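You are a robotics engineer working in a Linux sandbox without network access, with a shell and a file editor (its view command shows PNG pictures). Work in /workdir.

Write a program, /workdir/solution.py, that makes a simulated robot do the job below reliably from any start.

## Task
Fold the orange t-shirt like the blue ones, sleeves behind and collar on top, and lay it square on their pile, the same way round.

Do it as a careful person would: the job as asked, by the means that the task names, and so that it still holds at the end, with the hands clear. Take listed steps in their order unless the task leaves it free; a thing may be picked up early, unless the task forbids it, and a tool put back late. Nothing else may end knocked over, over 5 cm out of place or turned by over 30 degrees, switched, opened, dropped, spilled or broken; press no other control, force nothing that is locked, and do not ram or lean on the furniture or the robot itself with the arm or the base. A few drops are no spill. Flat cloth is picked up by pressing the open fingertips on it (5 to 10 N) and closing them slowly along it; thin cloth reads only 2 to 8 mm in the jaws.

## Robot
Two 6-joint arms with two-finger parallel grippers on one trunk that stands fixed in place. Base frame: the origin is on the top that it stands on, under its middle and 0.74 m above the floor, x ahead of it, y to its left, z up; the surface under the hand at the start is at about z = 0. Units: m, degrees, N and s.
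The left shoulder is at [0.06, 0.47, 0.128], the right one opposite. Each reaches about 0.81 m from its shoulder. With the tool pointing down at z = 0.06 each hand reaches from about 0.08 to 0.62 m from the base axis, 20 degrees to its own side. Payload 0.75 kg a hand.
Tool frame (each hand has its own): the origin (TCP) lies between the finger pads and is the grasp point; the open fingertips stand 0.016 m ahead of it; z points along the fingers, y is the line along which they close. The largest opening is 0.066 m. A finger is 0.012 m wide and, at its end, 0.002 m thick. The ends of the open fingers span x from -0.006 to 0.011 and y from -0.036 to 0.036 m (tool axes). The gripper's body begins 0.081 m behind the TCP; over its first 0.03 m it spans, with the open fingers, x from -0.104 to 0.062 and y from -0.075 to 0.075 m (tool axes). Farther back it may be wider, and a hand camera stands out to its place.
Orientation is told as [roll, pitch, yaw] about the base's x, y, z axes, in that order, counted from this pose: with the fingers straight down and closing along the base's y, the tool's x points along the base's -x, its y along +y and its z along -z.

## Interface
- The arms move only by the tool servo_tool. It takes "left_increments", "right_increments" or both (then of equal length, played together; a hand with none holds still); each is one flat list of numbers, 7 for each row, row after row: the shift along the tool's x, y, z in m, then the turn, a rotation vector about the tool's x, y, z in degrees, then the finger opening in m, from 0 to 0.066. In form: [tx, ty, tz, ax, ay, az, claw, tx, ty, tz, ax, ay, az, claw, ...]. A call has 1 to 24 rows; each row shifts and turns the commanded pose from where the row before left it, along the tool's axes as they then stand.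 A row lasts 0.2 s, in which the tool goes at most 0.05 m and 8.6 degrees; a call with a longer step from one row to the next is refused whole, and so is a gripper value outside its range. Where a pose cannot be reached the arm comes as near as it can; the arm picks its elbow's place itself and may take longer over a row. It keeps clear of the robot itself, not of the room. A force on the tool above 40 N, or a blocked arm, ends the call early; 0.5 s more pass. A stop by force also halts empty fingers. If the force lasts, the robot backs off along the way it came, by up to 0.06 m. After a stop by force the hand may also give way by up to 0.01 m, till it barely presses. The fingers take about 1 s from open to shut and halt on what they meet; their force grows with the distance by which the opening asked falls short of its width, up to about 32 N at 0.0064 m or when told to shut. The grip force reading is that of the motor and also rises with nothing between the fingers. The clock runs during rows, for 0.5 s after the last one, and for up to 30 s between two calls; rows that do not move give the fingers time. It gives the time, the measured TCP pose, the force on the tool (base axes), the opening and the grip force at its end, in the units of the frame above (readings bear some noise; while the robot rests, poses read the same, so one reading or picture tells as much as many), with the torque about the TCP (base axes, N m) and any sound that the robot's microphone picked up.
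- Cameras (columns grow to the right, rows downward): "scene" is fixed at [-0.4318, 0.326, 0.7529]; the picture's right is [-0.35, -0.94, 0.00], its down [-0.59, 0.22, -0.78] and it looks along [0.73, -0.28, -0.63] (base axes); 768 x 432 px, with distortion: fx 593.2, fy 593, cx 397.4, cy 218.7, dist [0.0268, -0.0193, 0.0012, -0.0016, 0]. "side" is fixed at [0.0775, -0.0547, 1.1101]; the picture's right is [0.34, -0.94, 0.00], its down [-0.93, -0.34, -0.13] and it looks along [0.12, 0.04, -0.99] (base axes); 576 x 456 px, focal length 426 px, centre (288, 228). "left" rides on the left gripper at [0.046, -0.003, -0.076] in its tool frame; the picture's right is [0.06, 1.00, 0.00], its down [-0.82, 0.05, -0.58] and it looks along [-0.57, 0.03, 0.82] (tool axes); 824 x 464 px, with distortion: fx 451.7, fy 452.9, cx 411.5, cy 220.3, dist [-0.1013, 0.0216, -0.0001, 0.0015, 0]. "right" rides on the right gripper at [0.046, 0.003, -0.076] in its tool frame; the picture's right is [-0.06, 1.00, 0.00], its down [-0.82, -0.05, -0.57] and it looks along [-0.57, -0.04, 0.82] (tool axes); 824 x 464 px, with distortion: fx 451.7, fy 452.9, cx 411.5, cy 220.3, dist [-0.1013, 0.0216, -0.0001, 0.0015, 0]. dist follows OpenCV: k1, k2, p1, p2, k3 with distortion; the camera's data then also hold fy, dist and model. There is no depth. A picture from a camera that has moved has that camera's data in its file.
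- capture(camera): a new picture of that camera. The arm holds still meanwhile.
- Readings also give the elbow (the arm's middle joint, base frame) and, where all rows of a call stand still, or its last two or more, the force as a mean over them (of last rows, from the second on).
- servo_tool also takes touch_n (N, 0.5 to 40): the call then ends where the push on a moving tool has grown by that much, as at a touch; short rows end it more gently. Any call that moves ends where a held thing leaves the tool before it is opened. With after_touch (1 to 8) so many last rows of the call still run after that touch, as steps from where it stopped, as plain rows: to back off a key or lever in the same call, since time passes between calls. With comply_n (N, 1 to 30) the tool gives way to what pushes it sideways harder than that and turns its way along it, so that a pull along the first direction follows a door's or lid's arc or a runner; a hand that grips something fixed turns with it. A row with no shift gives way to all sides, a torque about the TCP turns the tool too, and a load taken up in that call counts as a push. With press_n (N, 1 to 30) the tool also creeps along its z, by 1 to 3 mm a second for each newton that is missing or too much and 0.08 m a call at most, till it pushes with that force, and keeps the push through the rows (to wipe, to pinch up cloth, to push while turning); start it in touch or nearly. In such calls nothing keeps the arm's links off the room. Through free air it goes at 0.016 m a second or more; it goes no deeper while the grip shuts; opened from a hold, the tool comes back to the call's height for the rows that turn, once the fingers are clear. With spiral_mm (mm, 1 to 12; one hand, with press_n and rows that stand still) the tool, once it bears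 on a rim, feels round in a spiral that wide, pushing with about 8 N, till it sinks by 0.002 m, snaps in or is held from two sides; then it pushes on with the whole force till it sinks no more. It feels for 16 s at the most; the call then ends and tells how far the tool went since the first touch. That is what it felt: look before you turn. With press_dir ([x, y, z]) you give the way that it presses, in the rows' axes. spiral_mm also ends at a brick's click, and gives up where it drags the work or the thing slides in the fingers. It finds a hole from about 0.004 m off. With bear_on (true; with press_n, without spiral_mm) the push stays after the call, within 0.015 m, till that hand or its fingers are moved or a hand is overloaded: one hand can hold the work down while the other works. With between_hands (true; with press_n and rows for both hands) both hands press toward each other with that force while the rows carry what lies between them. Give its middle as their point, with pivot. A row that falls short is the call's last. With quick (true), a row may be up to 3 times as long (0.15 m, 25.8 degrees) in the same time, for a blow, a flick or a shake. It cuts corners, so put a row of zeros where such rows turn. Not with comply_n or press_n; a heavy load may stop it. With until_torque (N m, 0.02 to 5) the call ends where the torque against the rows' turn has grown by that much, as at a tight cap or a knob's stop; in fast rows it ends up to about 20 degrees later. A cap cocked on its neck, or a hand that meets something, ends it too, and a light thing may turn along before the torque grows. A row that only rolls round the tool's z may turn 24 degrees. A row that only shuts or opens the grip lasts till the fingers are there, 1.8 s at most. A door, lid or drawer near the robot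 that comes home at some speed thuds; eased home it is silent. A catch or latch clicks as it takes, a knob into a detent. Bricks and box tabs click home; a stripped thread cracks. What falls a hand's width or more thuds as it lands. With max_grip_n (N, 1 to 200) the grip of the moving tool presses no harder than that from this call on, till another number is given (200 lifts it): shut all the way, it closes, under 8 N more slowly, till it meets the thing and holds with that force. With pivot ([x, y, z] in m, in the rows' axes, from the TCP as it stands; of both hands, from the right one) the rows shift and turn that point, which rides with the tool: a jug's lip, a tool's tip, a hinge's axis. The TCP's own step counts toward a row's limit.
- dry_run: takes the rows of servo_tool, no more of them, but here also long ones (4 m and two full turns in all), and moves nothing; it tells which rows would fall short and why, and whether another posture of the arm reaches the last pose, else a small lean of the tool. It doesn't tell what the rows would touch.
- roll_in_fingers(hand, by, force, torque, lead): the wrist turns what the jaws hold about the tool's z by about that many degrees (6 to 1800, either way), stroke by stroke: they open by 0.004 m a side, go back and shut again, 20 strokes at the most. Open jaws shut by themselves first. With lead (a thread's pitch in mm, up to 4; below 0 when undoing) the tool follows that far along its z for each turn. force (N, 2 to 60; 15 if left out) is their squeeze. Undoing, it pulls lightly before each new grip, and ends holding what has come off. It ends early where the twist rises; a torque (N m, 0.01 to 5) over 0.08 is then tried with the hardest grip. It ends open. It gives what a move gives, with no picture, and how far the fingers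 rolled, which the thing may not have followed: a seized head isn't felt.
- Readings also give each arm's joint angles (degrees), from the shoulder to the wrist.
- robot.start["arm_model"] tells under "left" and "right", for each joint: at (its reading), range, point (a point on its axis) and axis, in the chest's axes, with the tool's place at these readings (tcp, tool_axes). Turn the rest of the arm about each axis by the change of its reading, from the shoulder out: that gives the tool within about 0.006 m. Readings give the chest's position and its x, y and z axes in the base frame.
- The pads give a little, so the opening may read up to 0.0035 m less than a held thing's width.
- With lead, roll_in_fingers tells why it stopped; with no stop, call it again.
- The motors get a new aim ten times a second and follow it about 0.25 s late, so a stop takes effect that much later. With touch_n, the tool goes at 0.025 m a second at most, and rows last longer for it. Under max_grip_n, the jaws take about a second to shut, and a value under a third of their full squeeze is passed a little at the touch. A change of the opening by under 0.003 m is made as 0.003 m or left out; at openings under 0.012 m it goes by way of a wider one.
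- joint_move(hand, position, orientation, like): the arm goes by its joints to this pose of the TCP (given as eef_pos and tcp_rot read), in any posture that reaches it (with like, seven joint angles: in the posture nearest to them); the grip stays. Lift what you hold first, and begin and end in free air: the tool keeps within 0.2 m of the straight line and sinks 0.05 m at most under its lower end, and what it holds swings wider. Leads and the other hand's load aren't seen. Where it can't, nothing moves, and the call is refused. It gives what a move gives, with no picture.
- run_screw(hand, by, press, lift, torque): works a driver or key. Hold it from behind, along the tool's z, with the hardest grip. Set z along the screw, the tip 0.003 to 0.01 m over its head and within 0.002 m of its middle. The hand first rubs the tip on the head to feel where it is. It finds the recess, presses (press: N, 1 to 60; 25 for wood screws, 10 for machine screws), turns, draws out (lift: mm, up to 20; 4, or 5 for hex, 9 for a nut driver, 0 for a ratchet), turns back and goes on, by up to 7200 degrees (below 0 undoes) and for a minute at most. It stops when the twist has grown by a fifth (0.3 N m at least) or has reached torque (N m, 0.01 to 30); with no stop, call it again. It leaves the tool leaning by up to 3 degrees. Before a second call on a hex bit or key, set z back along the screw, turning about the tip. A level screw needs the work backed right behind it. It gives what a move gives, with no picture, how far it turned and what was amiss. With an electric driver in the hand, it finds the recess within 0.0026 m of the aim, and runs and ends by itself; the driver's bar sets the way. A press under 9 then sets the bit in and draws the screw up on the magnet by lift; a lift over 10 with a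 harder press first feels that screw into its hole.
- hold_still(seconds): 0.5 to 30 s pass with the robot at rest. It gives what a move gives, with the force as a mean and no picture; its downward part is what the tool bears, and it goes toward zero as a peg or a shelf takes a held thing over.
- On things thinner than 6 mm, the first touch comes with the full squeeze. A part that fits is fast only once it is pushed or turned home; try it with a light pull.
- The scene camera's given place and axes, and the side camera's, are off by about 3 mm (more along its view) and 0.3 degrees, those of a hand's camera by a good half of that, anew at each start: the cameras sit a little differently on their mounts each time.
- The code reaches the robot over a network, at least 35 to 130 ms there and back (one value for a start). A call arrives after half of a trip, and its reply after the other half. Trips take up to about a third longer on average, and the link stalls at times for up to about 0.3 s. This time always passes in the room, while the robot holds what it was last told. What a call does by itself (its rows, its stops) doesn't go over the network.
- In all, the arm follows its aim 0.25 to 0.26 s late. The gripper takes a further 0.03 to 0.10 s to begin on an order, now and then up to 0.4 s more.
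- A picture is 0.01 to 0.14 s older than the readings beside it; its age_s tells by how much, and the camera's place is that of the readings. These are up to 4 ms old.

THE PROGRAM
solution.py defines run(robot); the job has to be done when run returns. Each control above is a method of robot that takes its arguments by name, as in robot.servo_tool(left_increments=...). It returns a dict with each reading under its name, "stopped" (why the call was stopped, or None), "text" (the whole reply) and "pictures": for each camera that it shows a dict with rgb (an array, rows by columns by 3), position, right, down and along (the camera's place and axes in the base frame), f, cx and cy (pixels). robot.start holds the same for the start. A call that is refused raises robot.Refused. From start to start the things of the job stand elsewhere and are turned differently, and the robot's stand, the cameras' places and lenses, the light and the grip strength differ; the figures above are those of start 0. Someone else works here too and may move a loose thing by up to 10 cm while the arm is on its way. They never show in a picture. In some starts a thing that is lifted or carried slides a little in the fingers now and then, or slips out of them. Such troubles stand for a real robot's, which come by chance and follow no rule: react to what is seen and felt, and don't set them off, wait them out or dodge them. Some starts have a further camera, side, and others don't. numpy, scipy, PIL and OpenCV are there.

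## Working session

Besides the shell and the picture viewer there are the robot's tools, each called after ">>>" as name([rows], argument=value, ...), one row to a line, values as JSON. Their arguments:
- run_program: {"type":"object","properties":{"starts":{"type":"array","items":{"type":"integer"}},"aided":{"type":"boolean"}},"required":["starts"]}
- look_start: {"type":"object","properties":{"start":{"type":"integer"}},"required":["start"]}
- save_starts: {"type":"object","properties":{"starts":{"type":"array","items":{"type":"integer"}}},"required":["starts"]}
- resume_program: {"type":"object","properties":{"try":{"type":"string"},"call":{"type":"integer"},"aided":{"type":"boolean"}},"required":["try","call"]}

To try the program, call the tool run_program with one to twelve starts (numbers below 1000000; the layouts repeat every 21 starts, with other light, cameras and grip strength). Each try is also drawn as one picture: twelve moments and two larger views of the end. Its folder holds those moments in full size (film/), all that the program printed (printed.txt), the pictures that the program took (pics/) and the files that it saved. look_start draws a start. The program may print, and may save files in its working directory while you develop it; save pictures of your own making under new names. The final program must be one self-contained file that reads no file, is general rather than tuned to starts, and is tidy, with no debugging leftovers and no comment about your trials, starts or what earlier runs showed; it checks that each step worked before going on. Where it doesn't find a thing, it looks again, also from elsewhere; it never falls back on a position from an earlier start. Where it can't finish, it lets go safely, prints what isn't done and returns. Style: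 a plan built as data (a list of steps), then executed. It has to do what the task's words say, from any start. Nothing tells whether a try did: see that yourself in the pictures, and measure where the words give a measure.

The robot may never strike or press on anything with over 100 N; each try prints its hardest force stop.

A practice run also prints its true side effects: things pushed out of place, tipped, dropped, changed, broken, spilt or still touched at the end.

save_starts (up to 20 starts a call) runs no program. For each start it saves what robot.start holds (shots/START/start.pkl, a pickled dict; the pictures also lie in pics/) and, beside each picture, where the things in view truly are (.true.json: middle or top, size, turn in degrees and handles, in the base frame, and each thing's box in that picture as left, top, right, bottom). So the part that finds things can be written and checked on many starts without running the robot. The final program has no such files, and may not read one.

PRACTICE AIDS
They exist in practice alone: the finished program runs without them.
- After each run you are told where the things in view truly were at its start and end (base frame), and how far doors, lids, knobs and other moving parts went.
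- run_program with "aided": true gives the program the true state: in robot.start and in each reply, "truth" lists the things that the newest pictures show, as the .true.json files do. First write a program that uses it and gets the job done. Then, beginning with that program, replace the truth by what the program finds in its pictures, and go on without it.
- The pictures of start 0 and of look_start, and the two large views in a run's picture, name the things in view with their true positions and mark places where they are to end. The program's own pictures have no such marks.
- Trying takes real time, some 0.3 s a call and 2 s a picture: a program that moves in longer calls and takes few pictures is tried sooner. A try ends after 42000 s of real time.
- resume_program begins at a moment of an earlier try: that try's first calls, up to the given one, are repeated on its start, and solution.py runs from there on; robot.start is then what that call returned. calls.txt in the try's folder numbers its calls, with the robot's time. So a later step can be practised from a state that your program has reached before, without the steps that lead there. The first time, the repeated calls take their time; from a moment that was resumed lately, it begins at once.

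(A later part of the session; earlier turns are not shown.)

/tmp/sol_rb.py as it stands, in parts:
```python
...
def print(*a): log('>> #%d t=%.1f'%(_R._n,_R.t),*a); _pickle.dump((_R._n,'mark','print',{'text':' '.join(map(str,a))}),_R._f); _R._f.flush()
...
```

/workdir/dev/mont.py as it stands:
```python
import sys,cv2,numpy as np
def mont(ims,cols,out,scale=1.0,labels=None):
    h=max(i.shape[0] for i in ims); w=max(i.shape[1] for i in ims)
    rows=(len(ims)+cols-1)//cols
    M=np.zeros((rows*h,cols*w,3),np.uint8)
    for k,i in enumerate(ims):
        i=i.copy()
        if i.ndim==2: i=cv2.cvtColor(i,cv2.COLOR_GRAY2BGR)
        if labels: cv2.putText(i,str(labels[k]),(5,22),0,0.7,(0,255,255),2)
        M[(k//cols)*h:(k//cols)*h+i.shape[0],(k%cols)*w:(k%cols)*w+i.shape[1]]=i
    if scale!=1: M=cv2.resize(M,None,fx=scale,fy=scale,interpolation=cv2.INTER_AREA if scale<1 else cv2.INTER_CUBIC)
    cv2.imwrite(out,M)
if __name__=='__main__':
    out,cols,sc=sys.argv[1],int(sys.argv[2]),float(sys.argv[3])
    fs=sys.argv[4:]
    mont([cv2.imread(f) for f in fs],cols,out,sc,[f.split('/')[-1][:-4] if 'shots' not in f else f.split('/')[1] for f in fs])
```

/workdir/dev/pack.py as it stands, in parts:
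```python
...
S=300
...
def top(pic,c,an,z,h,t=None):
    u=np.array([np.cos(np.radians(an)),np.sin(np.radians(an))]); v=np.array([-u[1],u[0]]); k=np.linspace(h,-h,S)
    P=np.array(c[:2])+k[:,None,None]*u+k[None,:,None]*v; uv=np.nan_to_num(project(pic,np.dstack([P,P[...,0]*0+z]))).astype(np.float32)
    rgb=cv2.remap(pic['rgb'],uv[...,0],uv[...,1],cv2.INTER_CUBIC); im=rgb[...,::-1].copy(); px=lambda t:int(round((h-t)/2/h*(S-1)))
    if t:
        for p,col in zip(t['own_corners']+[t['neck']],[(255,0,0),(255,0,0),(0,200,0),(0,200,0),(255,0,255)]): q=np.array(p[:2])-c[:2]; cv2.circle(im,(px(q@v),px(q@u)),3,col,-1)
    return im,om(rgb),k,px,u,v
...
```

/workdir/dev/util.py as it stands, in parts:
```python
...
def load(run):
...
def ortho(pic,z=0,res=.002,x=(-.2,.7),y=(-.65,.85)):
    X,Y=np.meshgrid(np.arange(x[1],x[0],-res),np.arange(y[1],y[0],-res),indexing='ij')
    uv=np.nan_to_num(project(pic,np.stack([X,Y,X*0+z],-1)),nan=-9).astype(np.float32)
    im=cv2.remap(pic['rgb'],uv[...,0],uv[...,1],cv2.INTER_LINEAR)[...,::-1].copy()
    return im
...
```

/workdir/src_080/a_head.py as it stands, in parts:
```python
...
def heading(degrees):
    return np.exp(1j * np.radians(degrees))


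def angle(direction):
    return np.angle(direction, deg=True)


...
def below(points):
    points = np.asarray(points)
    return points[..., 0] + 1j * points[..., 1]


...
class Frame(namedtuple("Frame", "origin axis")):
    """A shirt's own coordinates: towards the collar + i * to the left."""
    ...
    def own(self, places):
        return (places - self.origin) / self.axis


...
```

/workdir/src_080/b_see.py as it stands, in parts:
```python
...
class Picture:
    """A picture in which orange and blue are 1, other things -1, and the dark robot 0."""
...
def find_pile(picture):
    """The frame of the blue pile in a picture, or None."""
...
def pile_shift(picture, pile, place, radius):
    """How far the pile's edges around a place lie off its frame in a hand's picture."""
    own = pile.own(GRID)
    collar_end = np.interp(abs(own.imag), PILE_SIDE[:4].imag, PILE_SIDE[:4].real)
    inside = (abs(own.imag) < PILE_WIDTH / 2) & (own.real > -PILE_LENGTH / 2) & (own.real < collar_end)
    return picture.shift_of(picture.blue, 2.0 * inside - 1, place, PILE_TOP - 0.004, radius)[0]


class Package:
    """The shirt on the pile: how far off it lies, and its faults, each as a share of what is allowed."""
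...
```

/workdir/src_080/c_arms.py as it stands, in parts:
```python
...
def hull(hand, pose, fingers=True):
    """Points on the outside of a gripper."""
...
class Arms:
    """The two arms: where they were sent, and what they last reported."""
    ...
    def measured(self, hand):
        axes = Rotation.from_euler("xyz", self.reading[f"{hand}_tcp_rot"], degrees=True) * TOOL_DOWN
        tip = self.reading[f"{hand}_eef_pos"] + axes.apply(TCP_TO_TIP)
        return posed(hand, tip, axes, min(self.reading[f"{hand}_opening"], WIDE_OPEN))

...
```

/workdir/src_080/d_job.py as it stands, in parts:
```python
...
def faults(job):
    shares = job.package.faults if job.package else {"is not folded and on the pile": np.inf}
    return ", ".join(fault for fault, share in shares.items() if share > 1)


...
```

View /workdir/view/b.png

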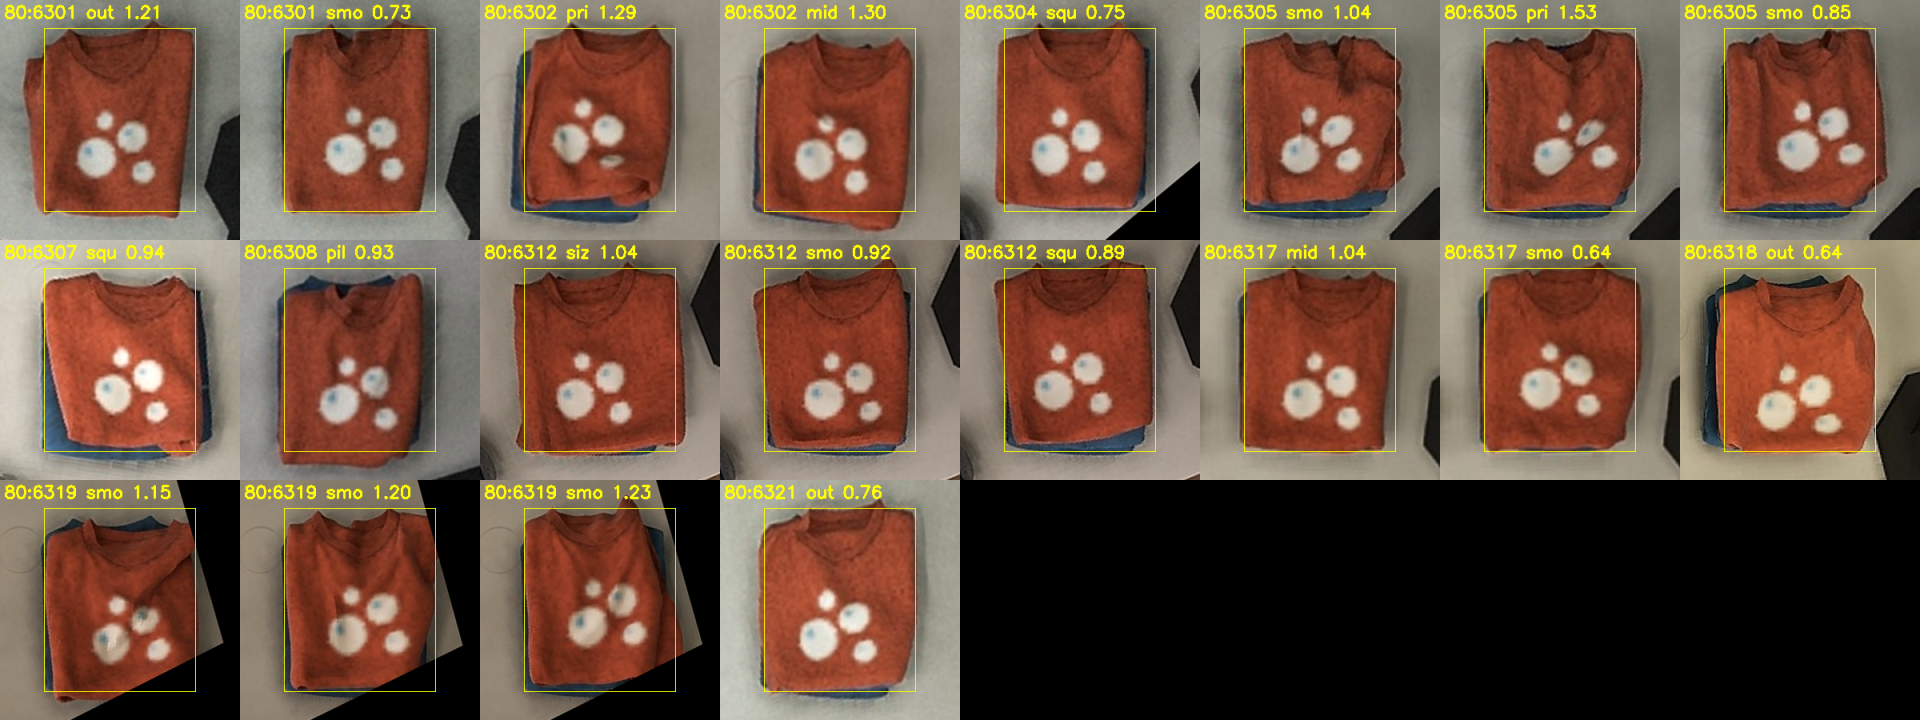

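```bash
cd /workdir; grep -E '^    pile|^>>' runs/080_start6307/log.txt | cut -c1-120; echo; grep -n -E 'view|surveyed|!!|^>>|    pile' runs/080_start6312/log.txt | sed -n '28,75p' | cut -c1-330
```

```text
    pile (0.239-0.144j) 26.3 True 
>> #5 t=2.9 draw the shirt out
    pile (0.241-0.144j) 26.1 True 
>> #22 t=30.7 open it by its ends
    pile (0.239-0.144j) 26.6 True 
>> #41 t=57.0 open it by hem and sleeve
>> #52 t=71.7   stopped in row 1 (left hand): the held thing left the tool; the commanded pose is now the measured one
    pile (0.241-0.144j) 26.1 True 
>> #58 t=77.8 open it by hem and sleeve
    pile (0.241-0.144j) 26.2 True 
>> #79 t=101.0 lay it across by a shoulder
    pile (0.239-0.144j) 26.6 True 
>> #97 t=123.6 spread it face up
    pile (0.225-0.128j) 10.9 True 
>> #119 t=153.5 spread it face up
    pile (0.226-0.147j) 14.3 True 
>> #140 t=181.5 fold the hem behind
    pile (0.219-0.139j) 11.2 True 
>> #161 t=210.9 lay it on the pile with the sleeves behind
    pile (0.219-0.139j) 11.2 True 
>> #180 t=235.9 The shirt lies folded on the pile.

93:    pile (0.076-0.213j) -22.0 False 
94:>> #165 t=218.1 fold the hem behind
106:    view (0.292+0.17j) ()
108:    pile (0.06-0.207j) -21.6 False 
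109:>> #186 t=249.6 lay it on the pile with the sleeves behind
110:  !! #187 servo_tool: right hand out of reach, approached as far as the arm can: row 13 (row 13: the arm would meet the robot's body; short by 0.014 m and 11.0 degrees)
111:>> #187 t=252.8   a place was out of reach
112:    view (0.292+0.17j) ()
114:    pile (0.06-0.207j) -22.0 False 
115:>> #196 t=264.9 lay it on the pile with the sleeves behind
116:  !! #197 servo_tool: right hand out of reach, approached as far as the arm can: row 15 (row 15: the arm would meet the robot's body; short by 0.013 m and 9.0 degrees)
117:    view (0.11-0.329j) (0.18200000000000002,)
119:    view (0.181-0.154j) (0.18200000000000002,)
121:    view (0.073-0.221j) ()
122:    surveyed (0.073-0.221j) -21.4 None
134:    view (0.064-0.218j) ()
135:    view (0.184-0.236j) ()
136:    view (0.073-0.221j) ()
140:    pile (0.073-0.221j) -21.4 False 
141:>> #235 t=333.3   the shirt differs from the pile in size, sticks out, has its collar off the middle
142:>> #235 t=333.3 take it back off the pile
157:    view (0.336+0.192j) ()
158:    view (0.16+0.134j) ()
159:    view (0.522+0.238j) ()
161:    pile (0.06-0.207j) -21.3 False 
162:>> #273 t=388.3 spread it face up
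174:    view (0.332+0.192j) ()
175:    view (0.156+0.104j) ()
176:    view (0.53+0.224j) ()
178:    pile (0.06-0.207j) -21.5 False 
179:>> #302 t=426.2 fold the hem behind
191:    view (0.298+0.158j) ()
193:    pile (0.06-0.207j) -21.5 False 
194:>> #327 t=461.0 lay it on the pile with the sleeves behind
195:  !! #328 servo_tool: right hand out of reach, approached as far as the arm can: row 15 (row 15: the arm would meet the robot's body; short by 0.013 m and 8.0 degrees)
196:    view (0.111-0.329j) (0.18200000000000002,)
198:    view (0.18-0.153j) (0.18200000000000002,)
200:    view (0.073-0.221j) ()
201:    surveyed (0.073-0.221j) -20.9 None
213:    view (0.078-0.218j) ()
214:    view (0.204-0.22j) ()
215:    view (0.073-0.221j) ()
219:    pile (0.073-0.221j) -20.9 False 
220:>> #365 t=535.2   the shirt sticks out
221:>> #365 t=535.2 take it back off the pile
234:    view (0.39+0.172j) ()
236:    pile (0.074-0.214j) -22.9 False 
237:>> #389 t=572.8 spread it face up
```

View /workdir/runs/080_start6307/film.png

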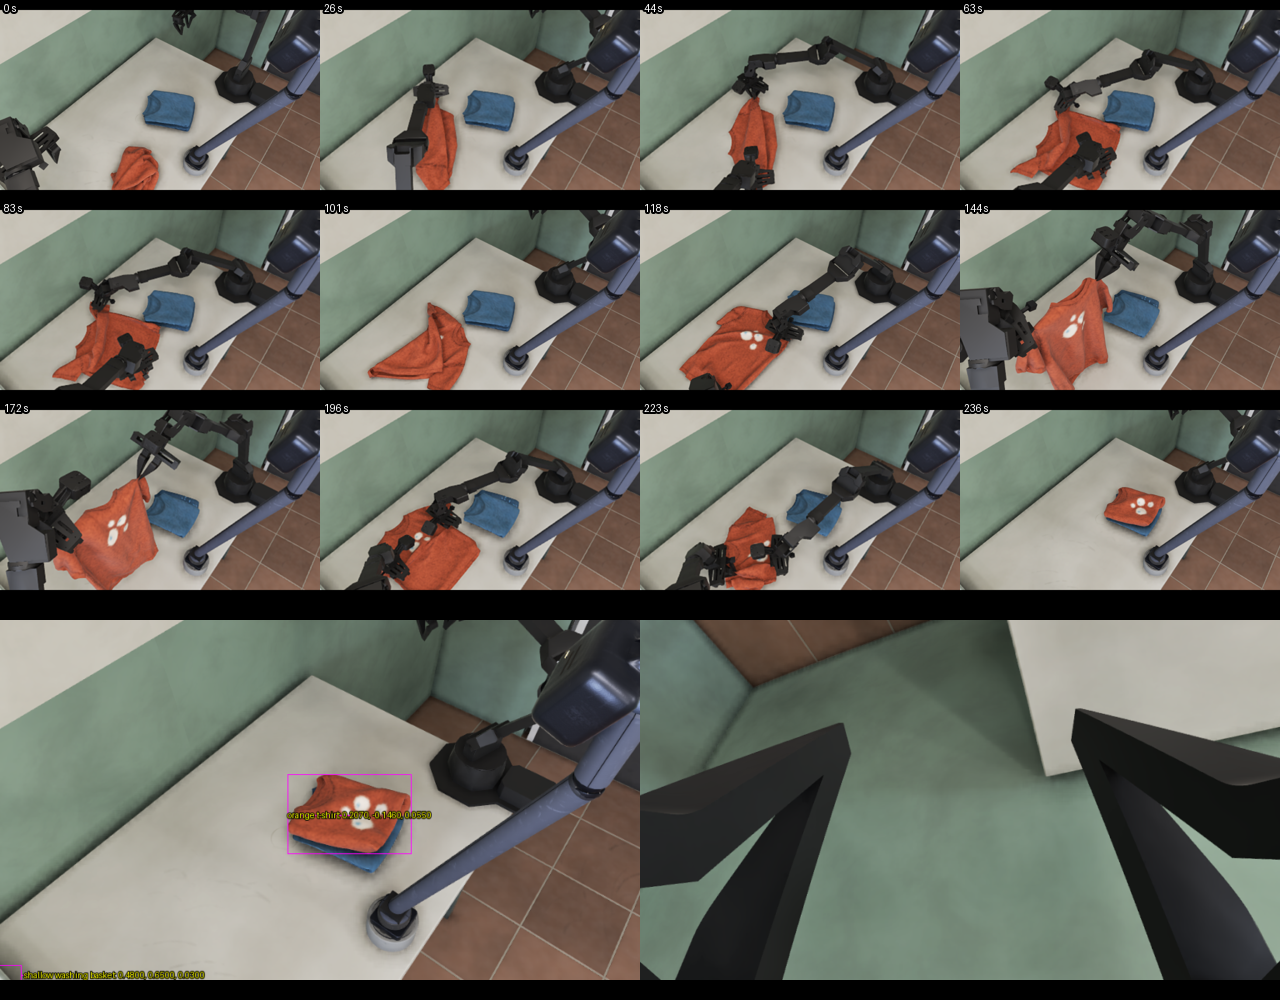

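```bash
cd /workdir; awk '/^>> #97 /,/^>> #119 /' runs/080_start6307/log.txt | cut -c1-200; cat dev/util.py | head -60; cat dev/story.py | head -30
```

```text
>> #97 t=123.6 spread it face up
    shift (6+0j) agree 0.97
    shift (-6+12j) agree 0.94
#108 t=133.2 real=2841 grips 
    press #108 t=133.2 left [0.485 0.035 0.003] [ 9.  8. 39.] err [-1. -2. 12.] F [8.1, -9.5, 10.4] op 0.0287 0.1
    press #108 t=133.2 right [0.262 0.024 0.009] [  9. -23. -71.] err [-5.  4. 19.] F [0.3, 3.2, 18.5] op 0.0284 0.1
    hold #111 t=144.4 left [0.208 0.299 0.43 ] [ 14.  -0. 125.] err [ 3. -5. -0.] F [2.8, -2.8, 1.2] op 0.0023 9.0
    hold #111 t=144.4 right [0.207 0.065 0.417] [48. -0. 10.] err [  2.  10. -13.] F [2.9, 12.8, 7.8] op 0.0023 5.4
#112 t=144.4 real=3162 hang 
    hold #113 t=148.0 left [0.476 0.297 0.022] [39. 14. 94.] err [-9. -8.  2.] F [-6.9, 0.2, 3.5] op 0.0023 9.0
    hold #113 t=148.0 right [0.467 0.061 0.016] [ 27. -21.  34.] err [-18.   5.  -4.] F [-11.2, -16.1, 0.9] op 0.0023 5.7
#114 t=148.0 real=3246 hang 
#119 t=153.5 real=3318 look 
    pile (0.225-0.128j) 10.9 True 
>> #119 t=153.5 spread it face up
import pickle,cv2,numpy as np,json,sys
sys.path.insert(0,'/workdir/dev')
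from mont import mont
np.set_printoptions(precision=3,suppress=True,linewidth=200)
def load(run):
    out=[]
    with open(run+'/log.pkl','rb') as f:
        while True:
            try: n,name,kw,d=pickle.load(f)
            except EOFError: break
            if isinstance(d,dict):
                for c,p in (d.get('pictures') or {}).items():
                    p['rgb']=cv2.imdecode(p['rgb'],1)
            out.append((n,name,kw,d))
    return out
def project(pic,P):
    d=np.asarray(P,float)-pic['position']
    z=d@pic['along']; z=np.where(z>1e-3,z,np.nan); x=d@pic['right']/z; y=d@pic['down']/z
    if 'dist' in pic:
        k1,k2,p1,p2,k3=pic['dist']; r=x*x+y*y; g=1+k1*r+k2*r*r+k3*r**3
        g=np.where(r<2,g,np.nan)
        x,y=x*g+2*p1*x*y+p2*(r+2*x*x),y*g+p1*(r+2*y*y)+2*p2*x*y
    return np.stack([x*pic['f']+pic['cx'],y*pic.get('fy',pic['f'])+pic['cy']],-1)
def ortho(pic,z=0,res=.002,x=(-.2,.7),y=(-.65,.85)):
    X,Y=np.meshgrid(np.arange(x[1],x[0],-res),np.arange(y[1],y[0],-res),indexing='ij')
    uv=np.nan_to_num(project(pic,np.stack([X,Y,X*0+z],-1)),nan=-9).astype(np.float32)
    im=cv2.remap(pic['rgb'],uv[...,0],uv[...,1],cv2.INTER_LINEAR)[...,::-1].copy()
    return im
def grid(im,res=.002,x=(-.2,.7),y=(-.65,.85)):
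    for a in np.arange(-.2,.9,.1):
        for b in np.arange(-.7,.9,.1):
            cv2.drawMarker(im,(int(round((y[1]-b)/res)),int(round((x[1]-a)/res))),(0,255,255) if abs(a)>1e-6 or abs(b)>1e-6 else (0,0,255),0,5,1)
    return im
"""story.py out.png cols size run... : every look (from above, truth marks, grips) labelled with the step taken"""
import sys,glob; sys.path.insert(0,'/workdir/dev')
from util import *
XR,YR=(-.03,.63),(-.18,.48)
SHORT={'draw':'draw','open it by hem':'C','open':'ends','lay its':'chest','lay it across by a sl':'V','lay it ac':'S','spread':'spread','turn it':'F','turn the':'V','fold':'H','lay it on':'Z','take':'U','The':'DONE','Not':'notdone'}
def story(run,S=240,hang=False):
    res=(XR[1]-XR[0])/S; px=lambda p:(int(round((YR[1]-p[1])/res)),int(round((XR[1]-p[0])/res)))
    out=[]; last={}; top=None
    for n,name,kw,d in load(run):
        if name!='mark': last.update(d.get('pictures') or {}); continue
        if kw=='look':
            if 'side' in last: im=cv2.resize(ortho(last['side'],.004,res/2,XR,YR),(S,S),interpolation=cv2.INTER_AREA)
            else: im=cv2.resize(ortho(last['scene'],.004,res/2,XR,YR),(S,S),interpolation=cv2.INTER_AREA)
            t=d.get('truth_now')
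            if t:
                for p,c in zip(t['own_corners']+[t['neck']],[(255,0,0),(255,0,0),(0,200,0),(0,200,0),(255,0,255)]): cv2.circle(im,px(p),3,c,-1)
            top=['%s #%d'%(run.split('start')[-1],n),im]; out.append(top)
        elif kw=='print' and top:
            t=d['text']; top[0]+=' '+next((v for k,v in SHORT.items() if t.startswith(k)),'!'+t.strip()[:22])
        elif kw=='grips' and top:
            for h,g in d['grips'].items(): cv2.putText(top[1],h[0].upper(),tuple(np.add(px((g[0].real,g[0].imag)),(-4,4)).tolist()),0,.4,(0,255,255),1)
        elif kw=='hang' and hang:
            out.append(['hang #%d'%n,cv2.resize(last['scene']['rgb'][:,130:562,::-1],(S,S),interpolation=cv2.INTER_AREA)])
    for l,im in out: cv2.putText(im,l,(3,13),0,.42,(0,0,0),3); cv2.putText(im,l,(3,13),0,.42,(255,255,255),1)
    return [x[1] for x in out]
if __name__=='__main__':
    cols,S=int(sys.argv[2]),int(sys.argv[3]); ims=[]
    for r in sys.argv[4:]:
        a=story('/workdir/runs/'+r.rstrip('h'),S,r.endswith('h')); ims+=a+[a[0]*0]*(-len(a)%cols)
    mont(ims,cols,sys.argv[1])
```

```bash
cd /workdir/dev; cat > t60.py <<'E'
from util import *
L=load('/workdir/runs/080_start6307'); ims=[];labs=[]
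for n,name,kw,d in L:
    if 92<=n<=119 and name!='mark':
        if name=='capture':
            c=kw['camera']; p=d['pictures'][c]
            im=p['rgb'][...,::-1].copy() if c!='side' else ortho(p,.02,.0015,(0,.6),(-.35,.45))
            ims.append(cv2.resize(im,(620,400))); labs.append('%d %s'%(n,c))
        else: print(n,name,round(d.get('time',0),1),d.get('right_eef_pos'),d.get('right_tcp_rot'),d.get('right_wrist_force'),d.get('right_elbow'))
mont(ims,3,'../view/a.png',1,labs)
E
python3 t60.py
```

```text
93 servo_tool 119.7 [0.2058, 0.0498, 0.0239] [1.0, 2.1, 100.0] [4.8, 17.6, -1.5] [0.129, -0.2228, 0.295]
94 servo_tool 121.0 [0.207, 0.0525, 0.1236] [1.1, 2.2, 99.9] [-1.9, -8.8, -4.6] [0.1281, -0.227, 0.3011]
95 servo_tool 123.6 [0.2685, -0.5492, 0.2962] [-0.7, -18.7, -19.9] [-4.2, 2.1, -5.5] [-0.0619, -0.4251, 0.4049]
98 dry_run 0 None None None None
99 dry_run 0 None None None None
100 servo_tool 126.5 [0.2606, 0.0035, 0.1397] [-2.0, -23.3, -4.9] [-2.5, -13.5, -1.8] [0.11, -0.2719, 0.356]
101 servo_tool 128.1 [0.2602, 0.0078, 0.0524] [-0.2, -23.9, -5.4] [0.6, 3.5, 9.0] [0.113, -0.2559, 0.341]
104 servo_tool 129.5 [0.261, 0.0131, 0.0489] [-0.8, -24.2, -5.4] [-3.9, -11.7, 9.7] [0.1128, -0.2502, 0.334]
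105 servo_tool 130.2 [0.2573, 0.0222, 0.0463] [-0.2, -24.3, -5.0] [-3.5, -8.6, 8.9] [0.1119, -0.2449, 0.329]
106 servo_tool 131.0 [0.2555, 0.0234, 0.0422] [0.2, -24.1, -4.5] [0.1, 5.2, 6.5] [0.111, -0.2449, 0.3292]
107 servo_tool 132.5 [0.2573, 0.0238, 0.0244] [0.9, -24.5, -4.9] [-0.7, 4.3, 17.1] [0.1131, -0.2411, 0.3242]
108 servo_tool 133.2 [0.2573, 0.0238, 0.0244] [0.9, -24.5, -4.9] [0.3, 3.2, 18.5] [0.1131, -0.2411, 0.3242]
109 servo_tool 138.8 [0.2577, 0.0249, 0.0233] [1.2, -24.7, -5.1] [-0.4, -0.4, 13.9] [0.1128, -0.241, 0.3232]
110 servo_tool 139.5 [0.2559, 0.0133, 0.0253] [-2.9, -23.6, -4.0] [-1.1, -3.3, -3.6] [0.1141, -0.2411, 0.323]
111 servo_tool 144.4 [0.2037, 0.0556, 0.4292] [-11.2, -46.9, 89.8] [2.9, 12.8, 7.8] [0.0991, -0.327, 0.3961]
113 servo_tool 148.0 [0.4586, 0.0613, 0.0295] [-31.8, -11.4, 84.6] [-11.2, -16.1, 0.9] [0.2028, -0.2211, 0.2331]
115 servo_tool 149.7 [0.4708, 0.0547, 0.0319] [-32.8, -11.5, 83.8] [-0.9, -1.4, 3.8] [0.2071, -0.223, 0.2319]
116 servo_tool 151.1 [0.4523, 0.0477, 0.1067] [-32.5, -11.3, 84.1] [12.8, 22.0, 0.6] [0.194, -0.2349, 0.2699]
117 servo_tool 153.5 [0.2682, -0.5487, 0.2947] [-0.7, -18.6, -19.9] [-1.1, 0.7, -6.2] [-0.062, -0.4249, 0.4049]
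```

View /workdir/view/a.png

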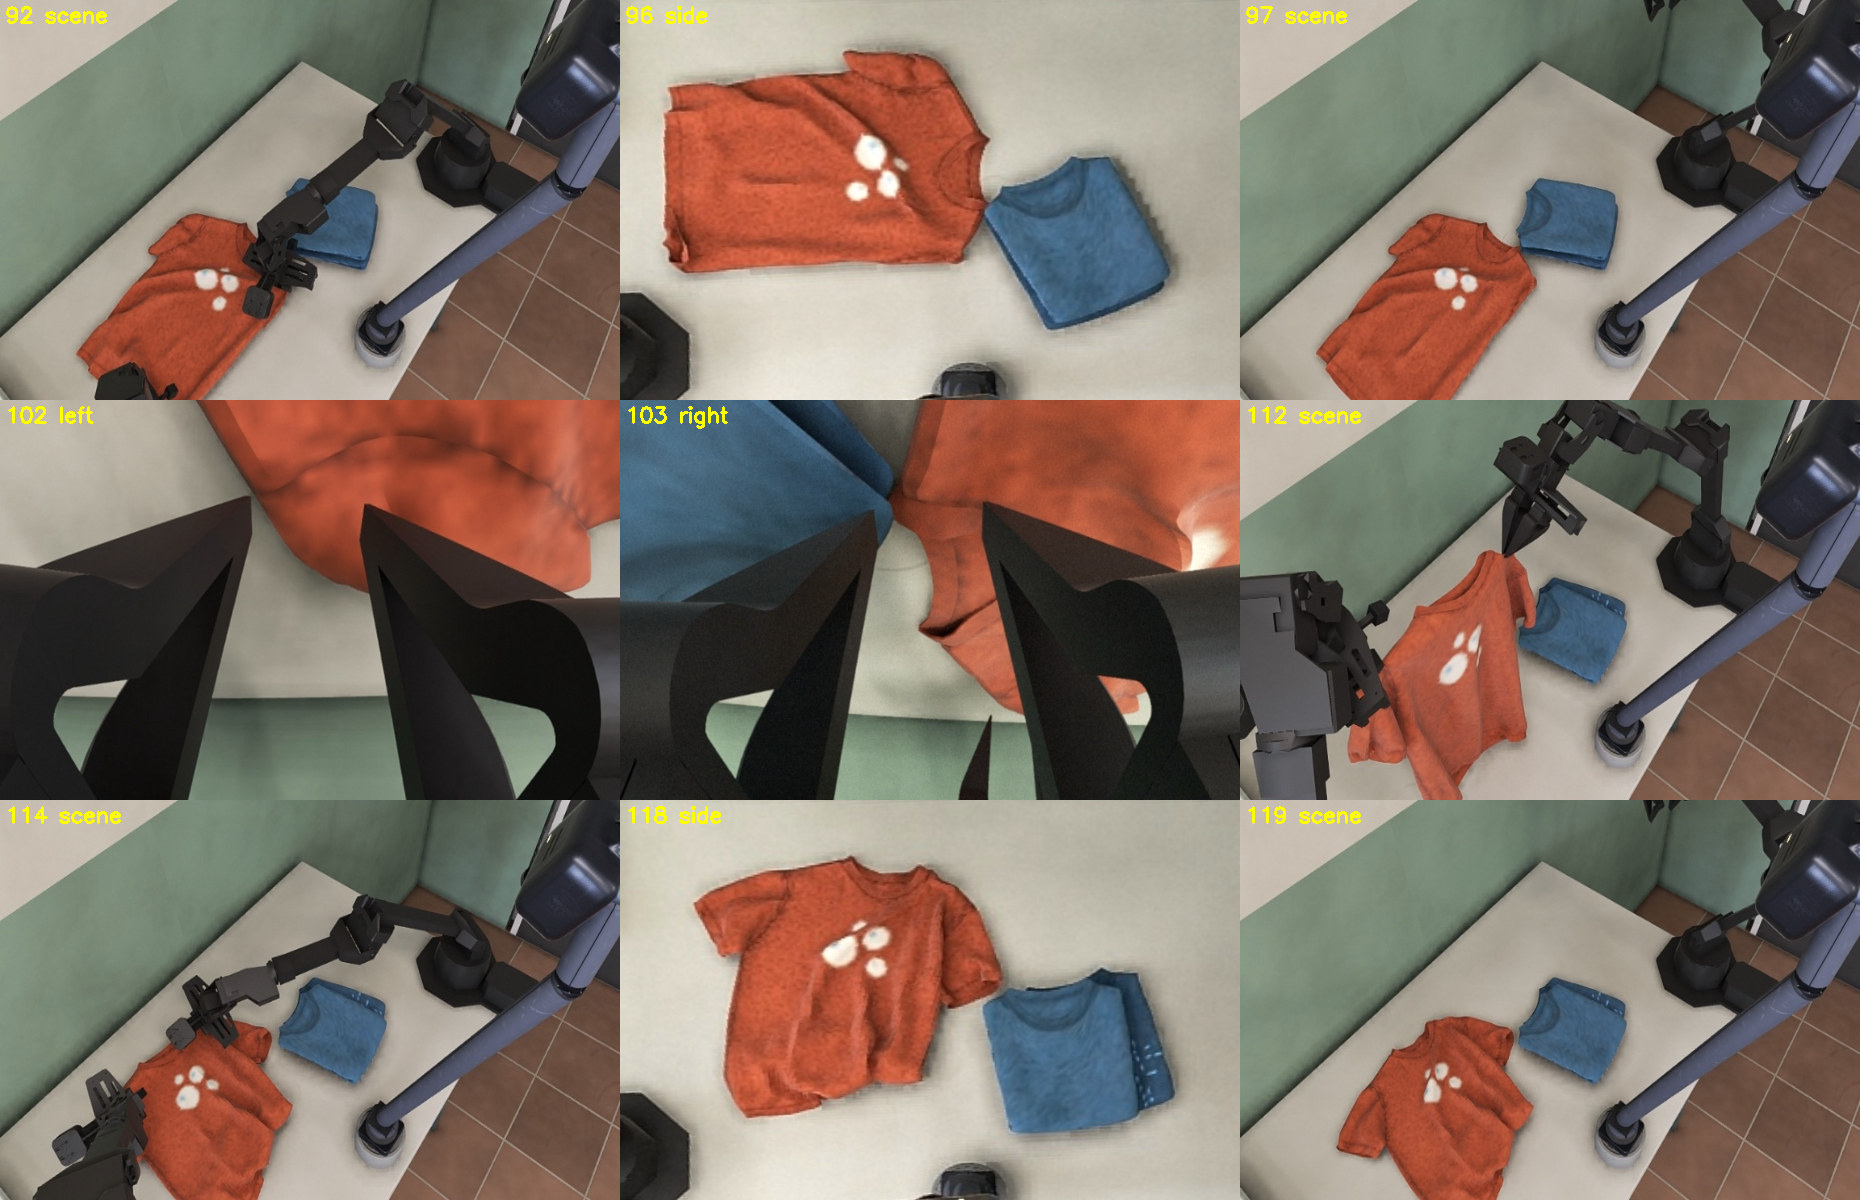

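```bash
cd /workdir/dev; cat > t61.py <<'E'
from util import *
sys.path.insert(0,'/workdir'); import solution as S
L=load('/workdir/runs/080_start6307'); ims=[];labs=[]
pile=S.Frame(.24-.138j,S.heading(26))
class R: start=L[0][3]
for n,name,kw,d in L:
    if name=='capture' and kw['camera']=='side' and n>70:
        ims.append(ortho(d['pictures']['side'],.04,.001,(0.03,.45),(-.33,.12))); labs.append(str(n))
    if name=='servo_tool' and 100<=n<=111:
        a=S.Arms(R); a.reading=d; p=a.measured('right'); h=S.hull('right',p); o=pile.own(S.below(h))
        gap=np.maximum(np.maximum(abs(o.real)-.1145,abs(o.imag)-.0945),h[:,2]-.042)
        print(n,p.round(3),'gap',gap.min().round(3),h[gap.argmin()], 'lowest body',S.hull('right',p,False)[:,2].min().round(3))
mont(ims,3,'../view/a.png',1,labs)
E
python3 t61.py
```

```text
100 [  0.265   0.003   0.124   5.747 -22.702 -70.752   0.032] gap 0.078 [0.258 0.023 0.12 ] lowest body 0.187
101 [  0.264   0.007   0.037   7.501 -22.759 -70.753   0.032] gap 0.004 [ 0.271 -0.013  0.04 ] lowest body 0.101
104 [  0.265   0.012   0.033   6.935 -23.256 -71.099   0.03 ] gap 0.009 [ 0.272 -0.007  0.037] lowest body 0.096
105 [  0.262   0.022   0.031   7.437 -23.201 -71.225   0.029] gap 0.018 [ 0.258 -0.004  0.058] lowest body 0.094
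106 [  0.26    0.023   0.027   7.887 -22.847 -70.81    0.029] gap 0.019 [ 0.257 -0.003  0.053] lowest body 0.09
107 [  0.262   0.024   0.009   8.651 -23.027 -70.719   0.028] gap 0.017 [ 0.245 -0.012  0.057] lowest body 0.071
108 [  0.262   0.024   0.009   8.651 -23.027 -70.719   0.028] gap 0.017 [ 0.245 -0.012  0.057] lowest body 0.071
109 [  0.262   0.025   0.008   8.946 -23.148 -70.783   0.003] gap 0.025 [0.253 0.001 0.059] lowest body 0.07
110 [  0.26    0.012   0.01    4.936 -23.278 -71.068   0.002] gap 0.02 [ 0.252 -0.008  0.062] lowest body 0.072
111 [ 0.207  0.065  0.417 47.913 -0.025 10.279  0.002] gap 0.367 [0.202 0.06  0.409] lowest body 0.43
```

View /workdir/view/a.png

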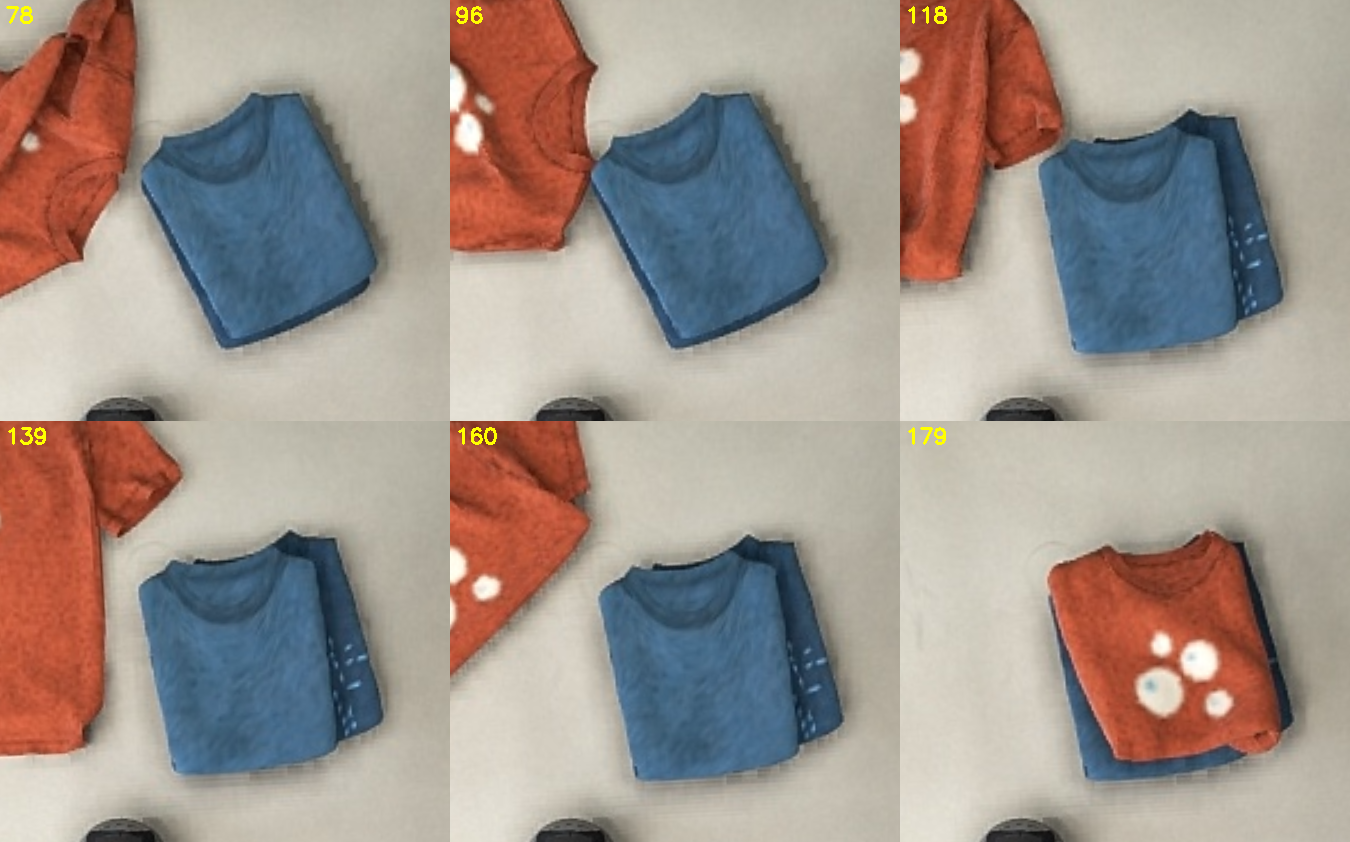

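```bash
cd /workdir/dev; cat > t62.py <<'E'
"""hand-camera judge pictures"""
from util import *
import glob
sys.path.insert(0,'/workdir'); import solution as S
from pack import top
ims=[];labs=[]; out=[]
for pat in sys.argv[1:]:
 for run in sorted(glob.glob('/workdir/runs/'+pat)):
  L=load(run); hand=[]; 
  for n,name,kw,d in L:
    if name=='capture' and kw['camera'] in S.HANDS: hand.append((n,d['pictures'][kw['camera']]))
    if name=='mark' and kw=='print' and d['text'].startswith('lay it on'): z0=n
    if name=='mark' and kw=='look' and 'package' in d['left_at'] and hand and n-hand[-1][0]<3:
        pv=None
        for m,p in hand:
            if m>z0 and p['position'][2]>.4: pv=S.find_pile(S.Picture(p)); break
        if pv is None: continue
        pic=S.Picture(hand[-1][1]); o,ax=pv; o+=S.pile_shift(pic,pv,o,.15); k=S.Package(pic,S.Frame(o,ax))
        out.append((run.split('/')[-1],n,hand[-1][1],tuple(pv)))
        if k.offset is None: continue
        print(run[-4:],n,'shift',np.round((o-pv.origin)*1e3),' '.join('%s %.2f'%(f.split()[-1][:3],v) for f,v in k.faults.items()),'collar',round(k.collar*1e3))
        im,m,_,px,u,v=top(hand[-1][1],(o.real,o.imag),S.angle(ax),.055,.15); cv2.rectangle(im,(px(.0945),px(.1145)),(px(-.0945),px(-.1145)),(0,255,255),1)
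        w=max(k.faults,key=k.faults.get); ims.append(im); labs.append('%s %s %.2f'%(run[-4:],w.split()[-1][:3],k.faults[w]))
mont(ims,6,'../view/a.png',1,labs); pickle.dump(out,open('/tmp/handj.pkl','wb'))
E
python3 t62.py '080_*'
```

```text
6302 598 shift -16j pil 0.43 siz 0.21 out 0.82 squ 0.56 mid 0.26 pri -0.22 smo 0.99 pil 0.00 collar -6
6302 714 shift (-14-14j) pil 0.25 siz 0.46 out 0.53 squ 0.24 mid 0.61 pri -0.59 smo 0.59 pil 0.00 collar -14
6304 207 shift (-4+12j) pil 0.16 siz 0.38 out 0.26 squ 0.36 mid 0.52 pri -0.88 smo 0.53 pil 0.00 collar -12
6312 235 shift (-4-6j) pil 0.61 siz 1.46 out 1.00 squ 0.52 mid 1.22 pri -0.06 smo 0.62 pil 0.00 collar 28
6312 365 shift (-2-2j) pil 0.25 siz 0.88 out 1.00 squ 0.52 mid 0.43 pri -0.51 smo 0.73 pil 0.00 collar -10
6312 799 shift -8j pil 0.43 siz 0.79 out 1.00 squ 0.61 mid 1.04 pri -0.81 smo 0.61 pil 0.00 collar 24
6318 436 shift (-10+10j) pil 0.61 siz 0.29 out 0.64 squ 0.42 mid 0.17 pri -1.12 smo 0.45 pil 0.00 collar -4
6319 460 shift (-12-2j) pil 0.93 siz 0.21 out 0.74 squ 0.57 mid 0.87 pri 0.67 smo 0.99 pil 0.00 collar -20
6319 564 shift (-8+0j) pil 0.61 siz 0.21 out 0.76 squ 0.92 mid 0.17 pri -0.84 smo 1.10 pil 0.00 collar 4
6319 703 shift (-6+4j) pil 0.30 siz 0.46 out 0.94 squ 0.93 mid 0.35 pri -0.46 smo 1.56 pil 0.00 collar 8
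6320 187 shift (-12-2j) pil 0.43 siz 0.96 out 0.74 squ 0.46 mid 0.52 pri -0.87 smo 0.59 pil 0.00 collar -12
```

View /workdir/view/a.png

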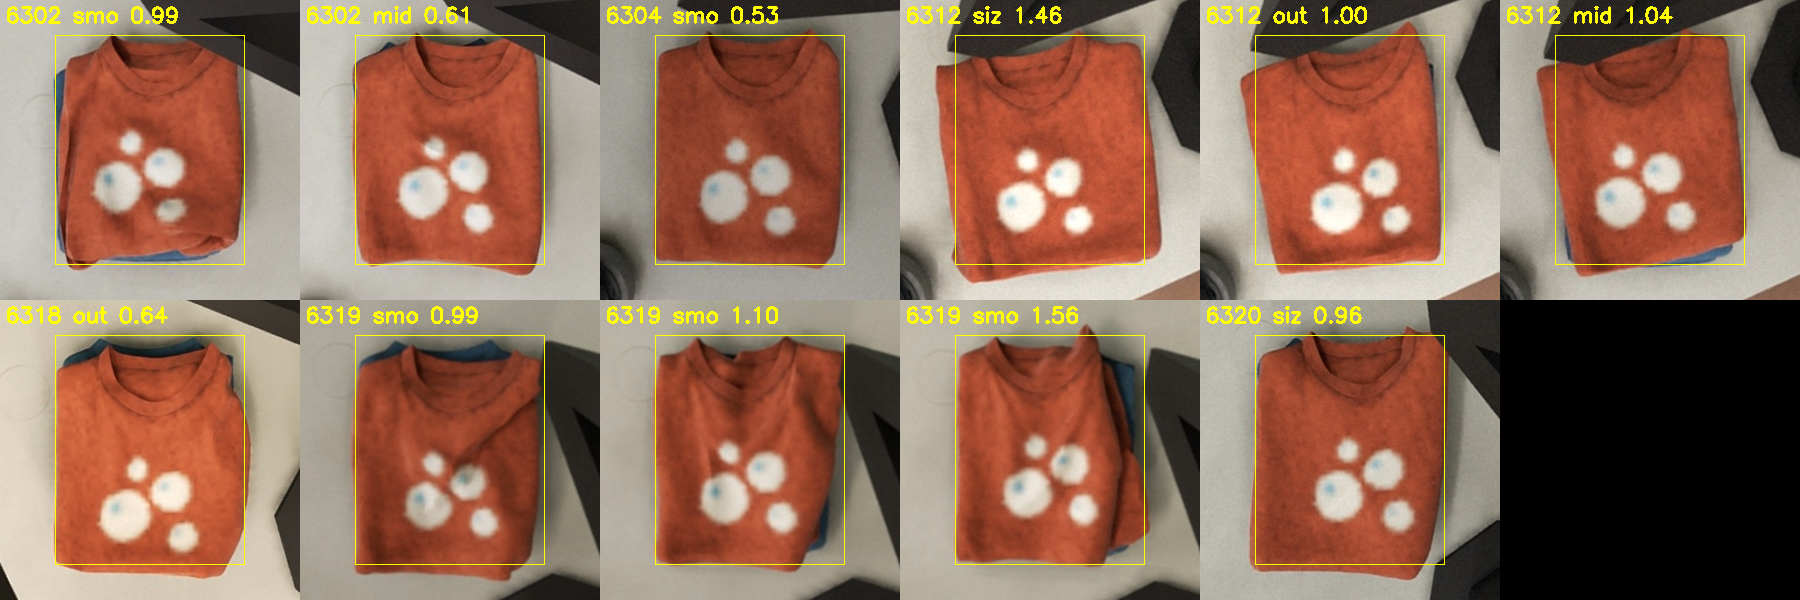

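```bash
cd /workdir/dev; cat piles.py | head -20; cat > t63.py <<'E'
from util import *
out=pickle.load(open('/tmp/handj.pkl','rb'))
mont([o[2]['rgb'][...,::-1] for o in [out[i] for i in (1,2,4,7)]],2,'../view/a.png',.8,[out[i][0] for i in (1,2,4,7)])
E
python3 t63.py; ls ../shots | head -30 | tr '\n' ' '
```

```text
import json,glob,numpy as np
np.set_printoptions(precision=3,suppress=True,linewidth=200)
rows=[]
for d in sorted(glob.glob('shots/*'),key=lambda s:(int(s.split('/')[1])%21,int(s.split('/')[1]))):
    T={}
    for f in glob.glob(d+'/pics/*.true.json'):
        for o in json.load(open(f))['things']:
            k=o['name']+('T' if 'blue' in o['name'] and o['centre'][2]>.02 else ''); T[k]=o
    p=T['folded blue t-shirtT']; c=np.array(p['centre'][:2]); a=np.radians(p['yaw']+90); u=np.array([np.cos(a),np.sin(a)]); v=np.array([-u[1],u[0]])
    FL=c+.105*u+.07*v; NL=c-.115*u+.07*v; NR=c-.115*u-.07*v
    b=T.get('shallow washing basket',{}).get('centre',[0,0,0])
    n=int(d.split('/')[1])
    print('%7d %2d'%(n,n%21),c,round(np.degrees(a)),p['size'],'FL',FL,'r=%.2f'%np.hypot(*(FL-[.06,.47])),'NL',NL,'r=%.2f'%np.hypot(*(NL-[.06,.47])),'rNR=%.2f'%np.hypot(*(NR-[.06,-.47])),'heap',T['orange t-shirt']['centre'][:2],'basket',b[:2])
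0 1 10 1003 101 11 12 12345 123456 13 14 15 16 17 18 19 2 20 21 22 23 250007 2504 257 3 333333 388 4 42 480011 
```

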